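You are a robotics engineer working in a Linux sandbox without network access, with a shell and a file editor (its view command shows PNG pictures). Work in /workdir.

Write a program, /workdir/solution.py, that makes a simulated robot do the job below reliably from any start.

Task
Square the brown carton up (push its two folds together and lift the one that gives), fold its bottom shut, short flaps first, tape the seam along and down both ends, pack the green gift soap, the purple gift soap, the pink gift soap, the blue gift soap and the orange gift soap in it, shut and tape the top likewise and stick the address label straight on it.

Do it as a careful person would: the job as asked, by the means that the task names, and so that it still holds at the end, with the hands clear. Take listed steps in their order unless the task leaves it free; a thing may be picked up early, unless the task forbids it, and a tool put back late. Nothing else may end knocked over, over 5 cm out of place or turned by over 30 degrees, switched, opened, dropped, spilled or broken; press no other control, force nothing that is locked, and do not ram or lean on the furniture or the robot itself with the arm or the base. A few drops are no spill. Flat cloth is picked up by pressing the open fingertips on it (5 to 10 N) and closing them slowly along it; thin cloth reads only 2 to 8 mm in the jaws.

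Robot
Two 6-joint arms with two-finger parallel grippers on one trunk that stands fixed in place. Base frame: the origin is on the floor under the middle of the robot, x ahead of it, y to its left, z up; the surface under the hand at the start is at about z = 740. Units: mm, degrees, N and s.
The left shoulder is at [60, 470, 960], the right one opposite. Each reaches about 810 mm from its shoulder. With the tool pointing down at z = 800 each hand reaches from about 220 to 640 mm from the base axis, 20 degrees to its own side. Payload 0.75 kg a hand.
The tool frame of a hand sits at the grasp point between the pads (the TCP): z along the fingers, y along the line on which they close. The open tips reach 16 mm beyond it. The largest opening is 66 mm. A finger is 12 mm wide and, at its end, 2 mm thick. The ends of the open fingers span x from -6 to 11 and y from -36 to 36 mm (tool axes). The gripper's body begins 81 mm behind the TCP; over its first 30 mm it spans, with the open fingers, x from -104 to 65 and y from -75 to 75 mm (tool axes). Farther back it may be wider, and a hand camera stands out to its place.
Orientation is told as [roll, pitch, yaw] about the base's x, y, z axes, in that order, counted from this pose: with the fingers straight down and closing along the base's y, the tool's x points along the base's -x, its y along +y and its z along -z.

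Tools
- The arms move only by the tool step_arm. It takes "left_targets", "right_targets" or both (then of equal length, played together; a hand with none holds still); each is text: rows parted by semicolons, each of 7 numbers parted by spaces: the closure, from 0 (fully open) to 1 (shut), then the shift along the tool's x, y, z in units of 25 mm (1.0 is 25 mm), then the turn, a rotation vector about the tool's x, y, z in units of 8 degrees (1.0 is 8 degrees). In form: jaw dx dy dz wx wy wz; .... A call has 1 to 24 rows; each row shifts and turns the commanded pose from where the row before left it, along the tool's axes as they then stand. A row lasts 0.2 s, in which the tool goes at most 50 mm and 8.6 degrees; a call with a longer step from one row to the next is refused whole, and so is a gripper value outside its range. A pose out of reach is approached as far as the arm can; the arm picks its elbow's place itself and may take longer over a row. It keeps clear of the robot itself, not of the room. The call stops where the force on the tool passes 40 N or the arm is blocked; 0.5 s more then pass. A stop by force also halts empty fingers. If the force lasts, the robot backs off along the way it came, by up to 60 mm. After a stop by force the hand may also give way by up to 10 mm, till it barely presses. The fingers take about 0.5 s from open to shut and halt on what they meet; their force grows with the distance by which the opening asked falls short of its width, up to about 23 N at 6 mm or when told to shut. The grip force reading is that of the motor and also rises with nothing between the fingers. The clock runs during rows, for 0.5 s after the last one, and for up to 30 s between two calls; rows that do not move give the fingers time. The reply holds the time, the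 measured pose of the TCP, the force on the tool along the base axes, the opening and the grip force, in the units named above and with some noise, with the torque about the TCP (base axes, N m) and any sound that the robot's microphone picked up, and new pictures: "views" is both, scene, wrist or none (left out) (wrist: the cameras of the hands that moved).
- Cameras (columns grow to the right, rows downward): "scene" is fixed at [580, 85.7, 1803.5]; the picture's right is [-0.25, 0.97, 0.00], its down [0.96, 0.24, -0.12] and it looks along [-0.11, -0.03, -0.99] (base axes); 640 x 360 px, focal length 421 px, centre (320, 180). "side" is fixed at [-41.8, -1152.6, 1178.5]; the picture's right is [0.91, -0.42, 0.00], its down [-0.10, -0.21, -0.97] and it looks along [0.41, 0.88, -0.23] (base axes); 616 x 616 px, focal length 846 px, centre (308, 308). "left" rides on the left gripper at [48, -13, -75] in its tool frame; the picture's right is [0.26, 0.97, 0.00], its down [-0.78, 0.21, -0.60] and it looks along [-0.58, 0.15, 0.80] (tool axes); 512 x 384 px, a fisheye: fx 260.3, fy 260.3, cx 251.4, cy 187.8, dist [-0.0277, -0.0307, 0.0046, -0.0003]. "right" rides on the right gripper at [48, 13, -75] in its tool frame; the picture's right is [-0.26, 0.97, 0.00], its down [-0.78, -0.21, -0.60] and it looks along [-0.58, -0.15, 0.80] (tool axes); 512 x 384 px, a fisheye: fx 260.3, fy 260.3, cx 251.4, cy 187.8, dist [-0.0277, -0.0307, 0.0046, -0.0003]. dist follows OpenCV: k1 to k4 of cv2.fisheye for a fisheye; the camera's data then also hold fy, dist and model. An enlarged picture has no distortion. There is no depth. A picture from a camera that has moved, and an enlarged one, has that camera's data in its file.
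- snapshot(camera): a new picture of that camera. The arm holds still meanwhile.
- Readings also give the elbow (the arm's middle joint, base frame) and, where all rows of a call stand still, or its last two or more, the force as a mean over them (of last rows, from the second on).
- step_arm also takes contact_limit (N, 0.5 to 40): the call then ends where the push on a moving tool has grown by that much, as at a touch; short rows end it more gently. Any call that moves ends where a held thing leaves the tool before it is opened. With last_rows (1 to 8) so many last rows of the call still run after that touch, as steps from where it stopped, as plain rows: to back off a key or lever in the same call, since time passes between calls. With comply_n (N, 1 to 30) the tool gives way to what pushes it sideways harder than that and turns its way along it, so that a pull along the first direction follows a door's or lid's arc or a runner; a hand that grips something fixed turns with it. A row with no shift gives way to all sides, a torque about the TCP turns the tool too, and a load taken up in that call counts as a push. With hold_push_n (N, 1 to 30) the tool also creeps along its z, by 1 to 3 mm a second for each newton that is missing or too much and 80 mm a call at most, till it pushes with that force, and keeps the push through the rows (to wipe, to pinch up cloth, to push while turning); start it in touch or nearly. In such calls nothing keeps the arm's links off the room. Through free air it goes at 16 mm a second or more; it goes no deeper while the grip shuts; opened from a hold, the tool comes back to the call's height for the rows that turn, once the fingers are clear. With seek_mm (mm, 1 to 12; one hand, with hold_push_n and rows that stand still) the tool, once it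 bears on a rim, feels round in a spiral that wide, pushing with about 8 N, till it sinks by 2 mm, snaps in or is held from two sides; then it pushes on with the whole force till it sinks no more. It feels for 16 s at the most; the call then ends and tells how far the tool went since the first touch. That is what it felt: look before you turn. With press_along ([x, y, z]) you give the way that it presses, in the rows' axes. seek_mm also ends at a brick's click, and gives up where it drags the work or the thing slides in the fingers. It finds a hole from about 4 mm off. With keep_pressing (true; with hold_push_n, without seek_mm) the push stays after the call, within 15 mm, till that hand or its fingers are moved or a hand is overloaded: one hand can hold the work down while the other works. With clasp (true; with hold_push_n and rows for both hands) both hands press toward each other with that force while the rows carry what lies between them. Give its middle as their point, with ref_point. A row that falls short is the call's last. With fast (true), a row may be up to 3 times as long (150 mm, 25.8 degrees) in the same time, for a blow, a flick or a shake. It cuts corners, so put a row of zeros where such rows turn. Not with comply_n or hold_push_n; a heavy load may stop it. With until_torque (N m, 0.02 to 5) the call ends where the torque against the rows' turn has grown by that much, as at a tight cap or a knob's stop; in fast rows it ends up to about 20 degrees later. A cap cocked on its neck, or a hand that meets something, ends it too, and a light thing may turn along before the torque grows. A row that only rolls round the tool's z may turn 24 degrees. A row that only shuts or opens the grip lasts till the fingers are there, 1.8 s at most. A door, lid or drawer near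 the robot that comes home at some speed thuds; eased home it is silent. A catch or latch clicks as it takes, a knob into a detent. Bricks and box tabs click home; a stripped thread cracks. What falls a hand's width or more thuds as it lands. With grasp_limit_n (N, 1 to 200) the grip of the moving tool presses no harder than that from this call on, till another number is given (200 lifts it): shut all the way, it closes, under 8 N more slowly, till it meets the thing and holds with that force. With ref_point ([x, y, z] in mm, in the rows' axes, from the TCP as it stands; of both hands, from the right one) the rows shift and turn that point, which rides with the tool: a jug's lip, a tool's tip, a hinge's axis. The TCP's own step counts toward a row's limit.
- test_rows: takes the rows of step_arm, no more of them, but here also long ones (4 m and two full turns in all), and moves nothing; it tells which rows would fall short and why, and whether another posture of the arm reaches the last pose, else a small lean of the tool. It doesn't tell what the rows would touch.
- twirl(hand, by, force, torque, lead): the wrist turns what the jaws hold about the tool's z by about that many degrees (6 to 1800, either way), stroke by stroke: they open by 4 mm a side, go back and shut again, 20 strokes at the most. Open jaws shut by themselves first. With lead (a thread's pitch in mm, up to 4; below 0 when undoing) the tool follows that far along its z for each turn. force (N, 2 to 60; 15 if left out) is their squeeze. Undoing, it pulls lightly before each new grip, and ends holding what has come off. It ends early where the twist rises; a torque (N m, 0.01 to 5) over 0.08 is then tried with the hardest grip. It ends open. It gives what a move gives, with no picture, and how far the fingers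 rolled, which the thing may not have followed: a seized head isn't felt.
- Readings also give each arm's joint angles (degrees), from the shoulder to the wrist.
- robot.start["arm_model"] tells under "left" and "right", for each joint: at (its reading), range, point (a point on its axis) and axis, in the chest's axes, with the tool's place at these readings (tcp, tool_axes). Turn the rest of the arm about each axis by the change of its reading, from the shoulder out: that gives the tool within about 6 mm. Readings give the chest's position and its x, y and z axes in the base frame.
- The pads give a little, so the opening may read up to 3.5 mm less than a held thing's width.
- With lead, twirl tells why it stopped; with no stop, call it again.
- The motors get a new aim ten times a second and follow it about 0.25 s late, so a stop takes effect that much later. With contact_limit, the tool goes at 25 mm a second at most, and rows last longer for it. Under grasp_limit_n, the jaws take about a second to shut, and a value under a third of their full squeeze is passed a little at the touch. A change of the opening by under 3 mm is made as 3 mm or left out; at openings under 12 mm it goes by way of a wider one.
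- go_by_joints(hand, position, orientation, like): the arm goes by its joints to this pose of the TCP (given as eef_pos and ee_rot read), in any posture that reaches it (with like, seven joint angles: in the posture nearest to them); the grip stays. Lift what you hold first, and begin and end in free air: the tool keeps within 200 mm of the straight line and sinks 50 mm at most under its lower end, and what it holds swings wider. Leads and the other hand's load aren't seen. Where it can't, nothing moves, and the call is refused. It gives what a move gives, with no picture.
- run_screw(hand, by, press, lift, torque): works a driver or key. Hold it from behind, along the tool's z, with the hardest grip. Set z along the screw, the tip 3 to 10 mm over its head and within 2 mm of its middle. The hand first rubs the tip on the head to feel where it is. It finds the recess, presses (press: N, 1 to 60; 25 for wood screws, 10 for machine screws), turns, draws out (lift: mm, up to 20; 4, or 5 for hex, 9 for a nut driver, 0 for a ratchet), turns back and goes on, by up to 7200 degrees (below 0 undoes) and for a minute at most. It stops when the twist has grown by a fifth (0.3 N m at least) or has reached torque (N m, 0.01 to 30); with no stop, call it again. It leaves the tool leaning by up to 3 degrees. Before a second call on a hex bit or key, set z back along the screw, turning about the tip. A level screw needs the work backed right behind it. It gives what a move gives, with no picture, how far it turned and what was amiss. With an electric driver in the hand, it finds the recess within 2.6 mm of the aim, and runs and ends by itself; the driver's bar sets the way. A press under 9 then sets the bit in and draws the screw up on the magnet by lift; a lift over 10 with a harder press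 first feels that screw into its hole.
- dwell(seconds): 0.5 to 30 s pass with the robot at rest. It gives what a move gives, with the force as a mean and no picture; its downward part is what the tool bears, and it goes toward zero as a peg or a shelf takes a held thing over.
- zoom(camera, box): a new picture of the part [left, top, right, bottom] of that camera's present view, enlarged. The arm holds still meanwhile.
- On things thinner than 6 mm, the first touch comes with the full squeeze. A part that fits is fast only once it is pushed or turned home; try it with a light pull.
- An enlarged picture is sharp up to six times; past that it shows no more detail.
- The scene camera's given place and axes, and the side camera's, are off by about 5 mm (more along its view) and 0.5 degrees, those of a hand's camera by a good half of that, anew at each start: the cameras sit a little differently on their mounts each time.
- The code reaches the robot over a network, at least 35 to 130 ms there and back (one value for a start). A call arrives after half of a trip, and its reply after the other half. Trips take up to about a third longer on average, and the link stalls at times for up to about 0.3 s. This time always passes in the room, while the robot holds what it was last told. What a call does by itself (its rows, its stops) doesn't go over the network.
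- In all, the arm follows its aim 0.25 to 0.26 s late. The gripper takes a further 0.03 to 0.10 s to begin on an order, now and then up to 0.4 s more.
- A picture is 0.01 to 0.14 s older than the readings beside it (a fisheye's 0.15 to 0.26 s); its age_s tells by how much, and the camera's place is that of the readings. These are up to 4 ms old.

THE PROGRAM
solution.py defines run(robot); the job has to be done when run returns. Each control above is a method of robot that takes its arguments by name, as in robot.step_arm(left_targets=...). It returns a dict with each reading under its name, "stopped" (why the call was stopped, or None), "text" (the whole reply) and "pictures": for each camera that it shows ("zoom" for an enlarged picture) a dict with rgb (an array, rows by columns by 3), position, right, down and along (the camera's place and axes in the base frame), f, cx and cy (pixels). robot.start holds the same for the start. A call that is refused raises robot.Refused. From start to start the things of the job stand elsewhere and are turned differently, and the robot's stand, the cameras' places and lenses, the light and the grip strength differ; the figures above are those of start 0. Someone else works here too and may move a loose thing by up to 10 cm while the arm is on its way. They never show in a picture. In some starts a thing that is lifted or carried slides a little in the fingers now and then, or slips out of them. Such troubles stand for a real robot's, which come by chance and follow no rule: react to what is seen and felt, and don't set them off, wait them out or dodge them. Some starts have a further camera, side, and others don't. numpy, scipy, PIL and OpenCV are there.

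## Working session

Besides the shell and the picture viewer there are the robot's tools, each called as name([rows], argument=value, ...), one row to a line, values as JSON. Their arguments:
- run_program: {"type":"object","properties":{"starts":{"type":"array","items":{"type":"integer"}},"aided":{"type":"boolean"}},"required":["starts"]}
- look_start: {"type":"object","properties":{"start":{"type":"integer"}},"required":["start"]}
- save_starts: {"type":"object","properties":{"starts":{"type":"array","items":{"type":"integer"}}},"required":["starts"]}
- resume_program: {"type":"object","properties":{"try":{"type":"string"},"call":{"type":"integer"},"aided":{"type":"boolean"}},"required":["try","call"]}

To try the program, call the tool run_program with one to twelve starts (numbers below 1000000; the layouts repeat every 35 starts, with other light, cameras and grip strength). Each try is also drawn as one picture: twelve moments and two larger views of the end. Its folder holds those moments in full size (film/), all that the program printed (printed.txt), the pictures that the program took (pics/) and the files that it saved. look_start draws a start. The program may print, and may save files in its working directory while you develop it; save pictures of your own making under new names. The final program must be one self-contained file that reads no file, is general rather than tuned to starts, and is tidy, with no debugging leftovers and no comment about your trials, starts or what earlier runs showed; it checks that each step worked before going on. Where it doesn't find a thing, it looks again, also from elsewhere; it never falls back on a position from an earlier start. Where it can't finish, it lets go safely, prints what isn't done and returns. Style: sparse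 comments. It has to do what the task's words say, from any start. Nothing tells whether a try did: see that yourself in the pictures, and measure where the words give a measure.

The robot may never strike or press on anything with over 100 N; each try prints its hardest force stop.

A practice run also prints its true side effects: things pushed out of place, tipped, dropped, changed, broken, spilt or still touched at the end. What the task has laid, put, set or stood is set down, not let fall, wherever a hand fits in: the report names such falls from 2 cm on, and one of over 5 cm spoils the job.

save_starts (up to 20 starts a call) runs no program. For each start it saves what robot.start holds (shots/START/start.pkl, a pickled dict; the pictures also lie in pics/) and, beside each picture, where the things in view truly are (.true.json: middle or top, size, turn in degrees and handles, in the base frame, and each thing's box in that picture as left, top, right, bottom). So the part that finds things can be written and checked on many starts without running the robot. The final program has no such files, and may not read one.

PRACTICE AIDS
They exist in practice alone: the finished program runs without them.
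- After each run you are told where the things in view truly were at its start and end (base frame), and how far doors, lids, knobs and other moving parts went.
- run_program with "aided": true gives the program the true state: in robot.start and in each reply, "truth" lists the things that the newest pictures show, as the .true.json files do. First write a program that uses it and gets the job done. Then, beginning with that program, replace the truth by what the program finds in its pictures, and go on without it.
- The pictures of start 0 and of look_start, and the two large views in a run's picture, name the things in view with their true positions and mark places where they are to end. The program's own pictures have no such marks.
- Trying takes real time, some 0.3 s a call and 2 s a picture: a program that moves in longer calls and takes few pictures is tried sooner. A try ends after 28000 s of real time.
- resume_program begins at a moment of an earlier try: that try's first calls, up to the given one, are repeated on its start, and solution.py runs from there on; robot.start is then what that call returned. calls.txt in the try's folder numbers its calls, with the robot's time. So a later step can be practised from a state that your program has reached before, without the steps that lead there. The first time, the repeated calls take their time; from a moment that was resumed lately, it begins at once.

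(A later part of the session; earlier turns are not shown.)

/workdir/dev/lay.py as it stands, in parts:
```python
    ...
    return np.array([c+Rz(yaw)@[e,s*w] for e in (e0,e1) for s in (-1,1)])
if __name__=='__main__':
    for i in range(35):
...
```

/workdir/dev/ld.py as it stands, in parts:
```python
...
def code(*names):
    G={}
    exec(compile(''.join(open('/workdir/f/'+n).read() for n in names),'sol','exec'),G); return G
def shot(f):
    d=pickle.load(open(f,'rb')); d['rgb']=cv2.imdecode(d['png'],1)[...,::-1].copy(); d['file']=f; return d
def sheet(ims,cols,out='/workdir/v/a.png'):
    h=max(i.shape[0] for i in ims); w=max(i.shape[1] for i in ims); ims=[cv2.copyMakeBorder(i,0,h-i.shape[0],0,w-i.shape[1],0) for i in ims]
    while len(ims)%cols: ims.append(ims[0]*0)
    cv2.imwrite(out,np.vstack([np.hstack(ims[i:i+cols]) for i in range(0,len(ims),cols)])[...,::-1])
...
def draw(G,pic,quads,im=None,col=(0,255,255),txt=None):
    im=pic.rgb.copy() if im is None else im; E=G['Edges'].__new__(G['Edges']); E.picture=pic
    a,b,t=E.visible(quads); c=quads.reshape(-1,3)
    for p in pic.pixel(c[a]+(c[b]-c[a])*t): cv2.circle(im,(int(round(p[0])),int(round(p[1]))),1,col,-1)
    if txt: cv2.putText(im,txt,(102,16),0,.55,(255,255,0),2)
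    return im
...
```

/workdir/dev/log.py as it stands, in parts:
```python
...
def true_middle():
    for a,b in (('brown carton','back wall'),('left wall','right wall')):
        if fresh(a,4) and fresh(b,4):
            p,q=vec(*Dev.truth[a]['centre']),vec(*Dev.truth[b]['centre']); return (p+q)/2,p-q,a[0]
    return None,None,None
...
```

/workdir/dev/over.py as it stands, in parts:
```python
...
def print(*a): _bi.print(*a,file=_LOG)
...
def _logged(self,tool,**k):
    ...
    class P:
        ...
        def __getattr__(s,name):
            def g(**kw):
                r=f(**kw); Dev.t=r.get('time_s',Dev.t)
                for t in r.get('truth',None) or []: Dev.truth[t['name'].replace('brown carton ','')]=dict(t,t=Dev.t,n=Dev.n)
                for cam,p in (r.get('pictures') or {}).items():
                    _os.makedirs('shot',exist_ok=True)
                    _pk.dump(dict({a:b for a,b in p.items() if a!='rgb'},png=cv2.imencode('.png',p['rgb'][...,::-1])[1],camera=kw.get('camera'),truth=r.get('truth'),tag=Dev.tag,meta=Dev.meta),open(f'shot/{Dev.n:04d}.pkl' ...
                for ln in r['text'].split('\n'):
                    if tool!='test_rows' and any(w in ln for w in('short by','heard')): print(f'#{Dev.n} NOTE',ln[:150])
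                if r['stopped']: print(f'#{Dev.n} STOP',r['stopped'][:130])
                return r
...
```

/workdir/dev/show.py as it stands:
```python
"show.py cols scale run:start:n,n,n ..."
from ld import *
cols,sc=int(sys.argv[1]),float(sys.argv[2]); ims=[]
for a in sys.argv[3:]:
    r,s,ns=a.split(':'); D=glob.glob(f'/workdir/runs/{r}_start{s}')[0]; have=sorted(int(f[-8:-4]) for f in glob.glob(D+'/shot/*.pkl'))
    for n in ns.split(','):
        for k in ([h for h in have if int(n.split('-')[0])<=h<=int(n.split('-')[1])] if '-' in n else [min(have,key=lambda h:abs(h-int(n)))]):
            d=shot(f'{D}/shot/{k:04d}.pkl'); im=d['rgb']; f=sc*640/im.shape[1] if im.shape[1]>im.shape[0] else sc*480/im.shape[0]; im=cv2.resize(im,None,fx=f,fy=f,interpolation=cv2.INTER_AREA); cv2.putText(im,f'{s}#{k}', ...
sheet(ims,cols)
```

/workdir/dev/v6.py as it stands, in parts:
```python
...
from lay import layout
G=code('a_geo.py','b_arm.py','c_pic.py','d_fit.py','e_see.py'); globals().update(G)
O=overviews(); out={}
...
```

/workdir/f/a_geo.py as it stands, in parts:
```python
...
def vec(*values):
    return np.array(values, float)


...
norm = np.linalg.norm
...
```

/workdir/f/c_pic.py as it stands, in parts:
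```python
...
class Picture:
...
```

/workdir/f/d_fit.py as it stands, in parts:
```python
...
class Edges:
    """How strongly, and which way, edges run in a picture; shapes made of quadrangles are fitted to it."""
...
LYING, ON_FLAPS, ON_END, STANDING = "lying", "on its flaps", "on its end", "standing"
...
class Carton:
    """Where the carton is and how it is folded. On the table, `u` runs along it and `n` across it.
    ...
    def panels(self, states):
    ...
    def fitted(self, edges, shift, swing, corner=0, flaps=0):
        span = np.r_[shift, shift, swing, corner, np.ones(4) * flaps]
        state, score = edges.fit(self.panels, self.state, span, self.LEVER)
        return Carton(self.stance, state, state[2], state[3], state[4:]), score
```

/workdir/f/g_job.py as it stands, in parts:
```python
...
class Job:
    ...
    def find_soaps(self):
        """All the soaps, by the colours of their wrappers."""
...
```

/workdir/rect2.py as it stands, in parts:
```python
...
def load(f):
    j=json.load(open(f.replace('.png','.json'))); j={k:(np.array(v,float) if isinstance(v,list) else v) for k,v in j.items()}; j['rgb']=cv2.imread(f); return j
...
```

View /workdir/v/a.png

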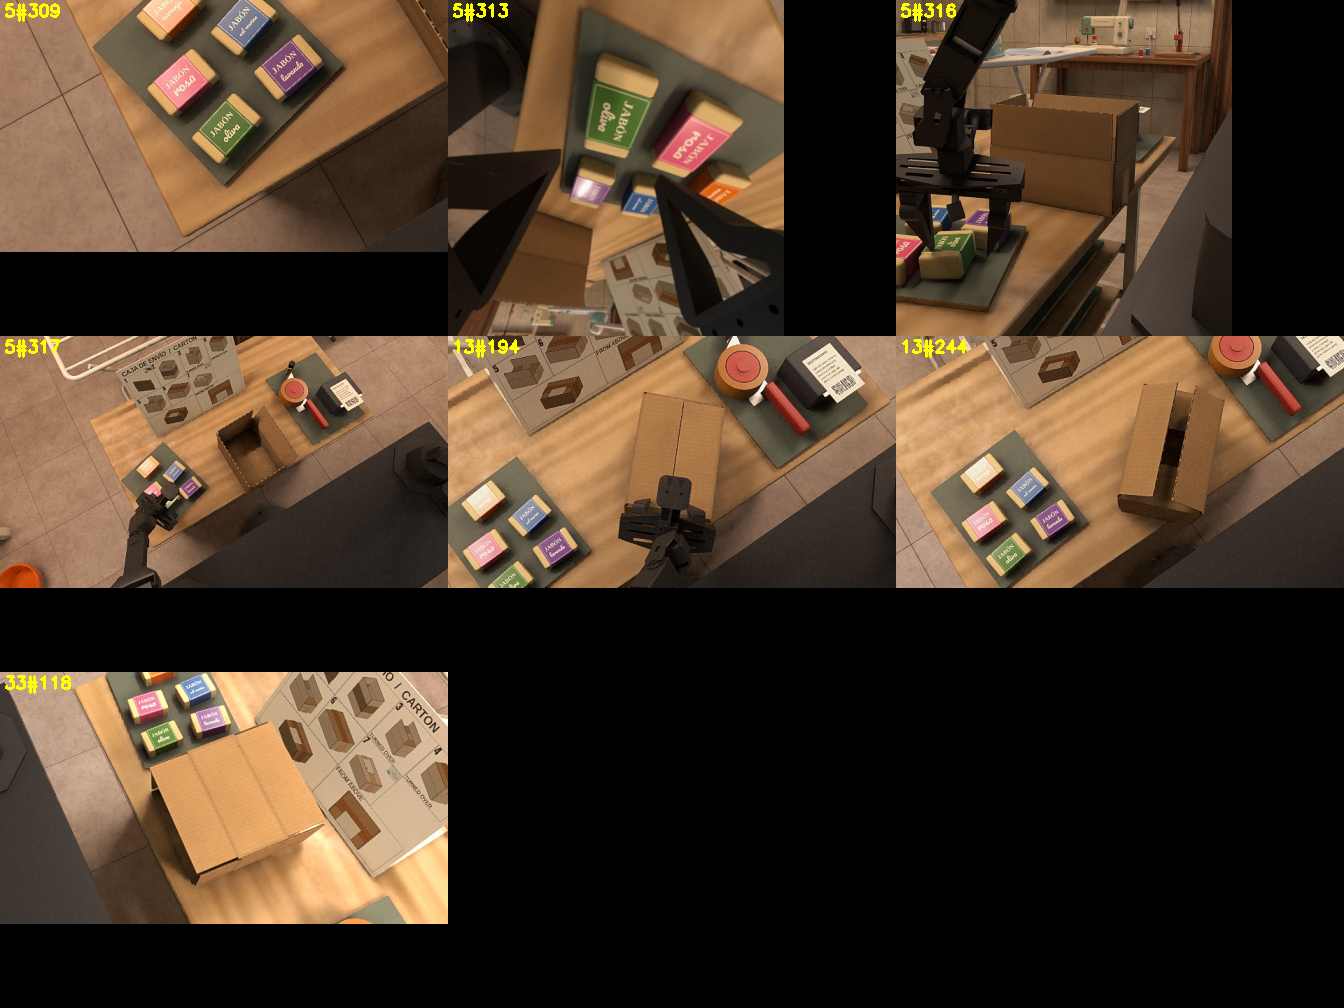

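```bash
cd /workdir/dev; cat > tl.py <<'E'
"offline test of the carton fits on saved look pictures"
from ld import *
import os,time
G=code('a_geo.py','b_arm.py','c_pic.py','d_fit.py','e_see.py'); globals().update(G)
def truth(d): return {t['name'].replace('brown carton ',''):t for t in d['truth'] or []}
def tmid(T):
    for a,b in (('brown carton','back wall'),('left wall','right wall')):
        if a in T and b in T: return (vec(*T[a]['centre'])+T[b]['centre'])/2
def looks(pat):
    for f in sorted(glob.glob(f'/workdir/runs/{pat}/shot/*.pkl')):
        d=pickle.load(open(f,'rb'))
        if isinstance(d.get('meta'),dict) and 'stance' in d['meta']:
            d=shot(f); m=d['meta']; s=m['state']; d['name']=f.split('/')[3][:3]+':'+f.split('start')[1].split('/')[0]+':'+f[-7:-4]
            yield d,Picture(d,m['error']),Carton(m['stance'],s,s[2],s[3],s[4:]),m['freedom']
if __name__=='__main__':
    for n in (309,313):
        T=truth(shot(f'/workdir/runs/107_start5/shot/{n:04d}.pkl')); print(n,{k[:5]:(v['centre'],v['yaw']) for k,v in T.items() if 'gift' in k})
    for d,p,e,fr in looks('107*'):
        if 'pack' in d['tag'] or e.corner<5: continue
        E=Edges(p,e.middle); near,s=e.fitted(E,20,10,**fr); far,r=e.fitted(E,130,35); m=tmid(truth(d))
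        print(d['name'],e.stance[:8],e.flaps.round(),'%.2f %.2f'%(s,r),(far.top-near.top)[:2].round(),'' if m is None else (m-near.middle)[:2].round())
E
python3 tl.py
```

```text
309 {'green': ([394.0, 383.0, 764.0], -72.0), 'purpl': ([423.0, 276.0, 764.0], -79.0), 'pink ': ([476.0, 405.0, 764.0], -77.0), 'blue ': ([505.0, 299.0, 764.0], -70.0), 'orang': ([572.0, 374.0, 764.0], -73.0)}
313 {'green': ([394.0, 383.0, 764.0], -72.0), 'purpl': ([423.0, 276.0, 764.0], -79.0), 'pink ': ([476.0, 405.0, 764.0], -77.0), 'blue ': ([505.0, 299.0, 764.0], -70.0), 'orang': ([572.0, 374.0, 764.0], -73.0)}
107:13:099 lying [0. 0. 0. 0.] 0.51 0.49 [0. 1.] 
107:13:116 on its f [0. 0. 0. 0.] 0.40 0.39 [ 0. -2.] 
107:13:150 on its f [90. 90.  0.  0.] 0.43 0.43 [-1. -1.] 
107:13:180 on its f [80. 80. 50. 50.] 0.35 0.30 [-0.  0.] 
107:13:194 on its f [90. 90. 90. 90.] 0.15 0.21 [27. 87.] [ 18. -17.]
107:13:244 on its f [90. 90. 90. 90.] 0.20 0.19 [ 61. -64.] 
107:20:120 lying [0. 0. 0. 0.] 0.47 0.42 [ -0. -12.] 
107:20:136 on its f [0. 0. 0. 0.] 0.43 0.33 [ 6. -5.] 
107:20:168 on its f [90. 90.  0.  0.] 0.48 0.38 [-2.  3.] 
107:20:199 on its f [80. 80. 50. 50.] 0.39 0.37 [-1. -0.] 
107:20:214 on its f [90. 90. 90. 90.] 0.18 0.18 [ -83. -104.] [ 4. -2.]
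107:20:262 on its f [90. 90. 90. 90.] 0.32 0.32 [-0. -0.] 
107:20:282 on its e [0. 0. 0. 0.] 0.41 0.39 [ 1. -0.] 
107:20:302 standing [0. 0. 0. 0.] 0.43 0.39 [-1.  0.] 
107:20:328 standing [  0.   0. -10. -32.] 0.42 0.39 [-0. -0.] 
107:20:461 standing [ -2.  -1.   2. -31.] 0.48 0.46 [-0. -0.] 
107:30:102 lying [0. 0. 0. 0.] 0.47 0.48 [0. 2.] 
107:30:119 on its f [0. 0. 0. 0.] 0.42 0.42 [ 1. -1.] 
107:30:150 on its f [90. 90.  0.  0.] 0.44 0.42 [-1.  1.] 
107:30:181 on its f [80. 80. 50. 50.] 0.39 0.39 [0. 0.] 
107:30:195 on its f [90. 90. 90. 90.] 0.33 0.33 [ 0. -0.] [-5.  6.]
107:30:243 on its f [90. 90. 90. 90.] 0.36 0.36 [-0.  0.] 
107:30:263 on its e [0. 0. 0. 0.] 0.40 0.37 [ 1. -1.] 
107:30:281 standing [0. 0. 0. 0.] 0.43 0.41 [-3.  0.] 
107:30:304 standing [  0.   0. -10. -32.] 0.43 0.39 [ 0. -0.] 
107:30:418 standing [ -2.  -2.  -3. -33.] 0.50 0.49 [ 0. -0.] 
107:33:118 lying [0. 0. 0. 0.] 0.53 0.39 [ -3. -33.] 
107:5:107 lying [0. 0. 0. 0.] 0.41 0.45 [-0. 15.] 
107:5:123 on its f [0. 0. 0. 0.] 0.38 0.33 [-2. -2.] 
107:5:154 on its f [90. 90.  0.  0.] 0.46 0.44 [-2.  1.] 
107:5:186 on its f [80. 80. 50. 50.] 0.39 0.38 [-0. -0.] 
107:5:200 on its f [90. 90. 90. 90.] 0.29 0.29 [ 0. -0.] [5. 1.]
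107:5:249 on its f [90. 90. 90. 90.] 0.36 0.36 [ 0. -0.] 
107:5:267 on its e [0. 0. 0. 0.] 0.35 0.35 [ 0. -0.] 
107:5:285 standing [0. 0. 0. 0.] 0.38 0.33 [-3. -0.] 
107:5:308 standing [  0.   0. -10. -32.] 0.37 0.31 [-1.  0.] 
```

```bash
cd /workdir/dev; cat > v7.py <<'E'
from tl import *
ims=[]
for d,p,e,fr in looks('107*'):
    if d['name'] in ('107:13:194','107:20:214','107:33:118','107:5:107'):
        E=Edges(p,e.middle); c,s=e.fitted(E,2,1) if e.stance!=LYING else e.fitted(E,20,10,**fr)
        im=draw(G,p,c.panels(c.state[None])[0],txt=f"{d['name']} {s:.2f}"); ims.append(im[:, :])
        if e.stance!=LYING: ims.append(np.dstack([np.clip(norm(E.field,axis=2)*255,0,255).astype(np.uint8)]*3))
sheet([cv2.resize(i,(640,360)) for i in ims],2)
d=shot('/workdir/runs/107_start5/shot/0309.pkl'); err=[x for x in looks('107_start5')][-1][0]['meta']['error']; p=Picture(d,err)
for s in find_soaps(p,vec(390,383,779),150): print(s)
E
python3 v7.py
```

```text
Thing(middle=array([385.6, 380.8, 779. ]), angle=np.float64(108.74903360162448))
Thing(middle=array([467.1, 403. , 779. ]), angle=np.float64(103.95339189545018))
Thing(middle=array([495.3, 298. , 779. ]), angle=np.float64(110.2153802547246))
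Thing(middle=array([413.8, 275.3, 779. ]), angle=np.float64(101.32992486784684))
```

View /workdir/v/a.png

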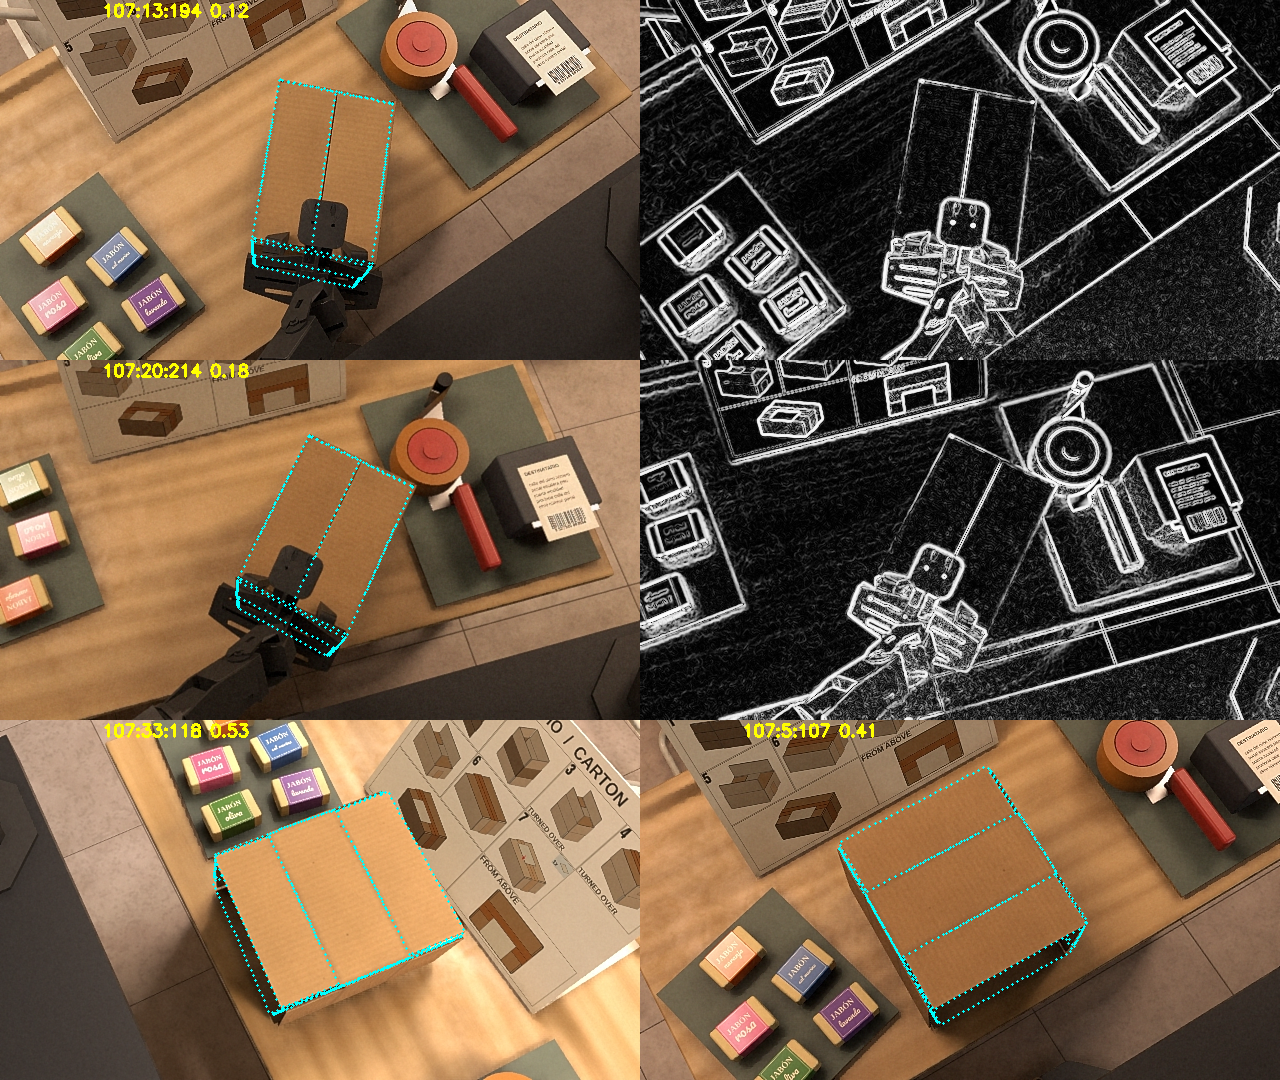

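```bash
cd /workdir/dev; python3 show.py 3 .85 107:20:461,503,504 107:30:418,489,490; sed -n '/== 15/,$p' ../runs/096_start20/printed.txt | head -0; grep -hE "carton|tipped|short|fold|braced" ../runs/09[3-6]_start20/printed.txt | tail -32 | cut -c1-200
```

```text
#560 fold r X [335.8 -78.6 886.3] err [ 0.7  1.4 -0.2] push [0.9 0.2 1. ] F [-3.8 -5.6  1.7] gap 0.0
#573 carton lw=88 bw=92 lb=90 fb=90 bb=90 lt=90 ft=90 bt=49 C[469.0, 16.0, 787.0] y-44 t90
#573 fold l X [388.3  -3.9 851.8] err [ 3.  -4.7 18.8] push [  2.1  -5.2 -16.1] F [-6.1 10.8 25.5] gap 39.2
#573 fold r X [348.4 -61.  850.9] err [ 0.9  3.  11.6] push [  3.2   1.7 -16.7] F [-6.  -7.3 27.8] gap 0.0
#578 carton rw=88 lw=88 bw=92 lb=90 lt=89 rt=88 ft=53 bt=24 C[470.0, 16.0, 787.0] y-44 t90
#538 braced l X [379.   -8.4 829.6] err [-12.3  -0.8  -5.4] push [  0.   0. -16.] F [-2.3 -0.6 -0.4] gap 0.0
#543 carton lw=88 bw=92 lb=90 fb=90 bb=90 lt=98 ft=67 bt=-29 C[486.0, 7.0, 787.0] y-54 t90
#547 carton lw=88 bw=92 lb=90 fb=90 bb=90 lt=98 ft=67 bt=-29 C[486.0, 7.0, 787.0] y-54 t90
#547 fold l X [379.   -8.4 829.6] err [-12.3  -0.8  -5.4] push [  0.   0. -16.] F [-2.9  0.1  0.1] gap 0.0
#547 fold r X [ 316.6 -104.3  892.5] err [ 0.2 -0.4 -0.5] push [-0.6 -0.9  0.9] F [-5.9 -6.   2.8] gap 0.0
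#550 carton lw=88 bw=92 lb=90 fb=90 bb=90 lt=98 ft=67 bt=-21 C[491.0, 11.0, 787.0] y-53 t90
#550 fold l X [384.   -5.  829.6] err [-7.3  2.6 -5.4] push [  0.   0. -16.] F [-0.7  1.1 -0.3] gap 0.0
#550 fold r X [336.4 -80.8 887.8] err [ 1.3 -0.8  1.3] push [-0.3 -0.5  0.5] F [ -9.3 -11.7   6.7] gap 0.0
#559 carton lw=88 bw=92 lb=90 fb=90 bb=90 lt=97 rt=85 ft=48 bt=-12 C[494.0, 23.0, 787.0] y-50 t90
#559 fold l X [394.    2.4 830. ] err [ 2.7 10.1 -5. ] push [  0.   0. -16.] F [1.3 5.1 1.1] gap 0.0
#559 fold r X [352.  -65.8 851.5] err [ 4.4 -1.9 12.1] push [ -0.6   4.  -16.7] F [-12.3 -13.7  31.2] gap 0.0
#564 carton rw=88 lw=88 bw=92 lb=90 bb=90 lt=88 rt=85 ft=48 bt=-22 C[494.0, 23.0, 787.0] y-50 t90
#535 braced l X [404.7   3.7 841.9] err [13.4 11.3  6.9] push [  0.   0. -16.] F [-1.   9.6 11.9] gap 0.0
#540 carton lw=88 bw=92 lb=90 fb=90 bb=90 lt=89 rt=86 ft=58 bt=-29 C[446.0, -9.0, 787.0] y-39 t90
#544 carton lw=88 bw=92 lb=90 fb=90 lt=89 rt=86 ft=58 bt=-1 C[446.0, -9.0, 787.0] y-39 t90
#544 fold l X [405.6   4.4 841.6] err [14.3 12.   6.6] push [  0.   0. -16.] F [-2.  11.4 12.8] gap 0.0
#544 fold r X [ 315.7 -104.7  892.2] err [-0.8 -0.7 -0.8] push [ 0.  -0.3  1.7] F [-7.9 -8.1  1.9] gap 0.0
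#547 carton lw=88 bw=92 lb=90 fb=90 lt=89 rt=87 ft=58 bt=29 C[446.0, -9.0, 787.0] y-39 t90
#547 fold l X [405.6   4.4 841.6] err [14.3 12.   6.6] push [  0.   0. -16.] F [-1.8 10.3 13.1] gap 0.0
#547 fold r X [334.2 -80.3 887.9] err [-0.9 -0.3  1.5] push [0.7 0.5 1.8] F [-8.3 -9.8  4.2] gap 0.0
#553 carton lw=88 bw=92 lb=90 bb=90 lt=90 rt=90 ft=58 bt=90 C[446.0, -9.0, 787.0] y-39 t90
#553 fold l X [405.6   4.3 841.6] err [14.3 11.9  6.6] push [  0.   0. -16.] F [-1.1 10.2 13.9] gap 0.0
#553 fold r X [348.6 -63.  843.9] err [1.1 0.9 4.5] push [-0.7 -1.5 -7.2] F [ 0.9  1.4 14. ] gap 0.0
#558 carton rw=88 lw=88 bw=92 bb=90 lt=88 rt=88 ft=49 bt=52 C[445.0, -9.0, 787.0] y-38 t90
#571 carton lw=88 bw=92 lb=90 fb=90 lt=90 rt=90 ft=90 bt=90 C[445.0, -9.0, 787.0] y-38 t90
NOTE 603 left hand out of reach, approached as far as the arm can: row 4 (row 4: the arm can't take that pose from this posture; short by 6.0 mm and 3.0 degrees)
NOTE 617 left hand out of reach, approached as far as the arm can: row 9 (row 9: joint 4, 6 at its end (1 is at the shoulder); short by 8.0 mm and 0.0 degrees)
```

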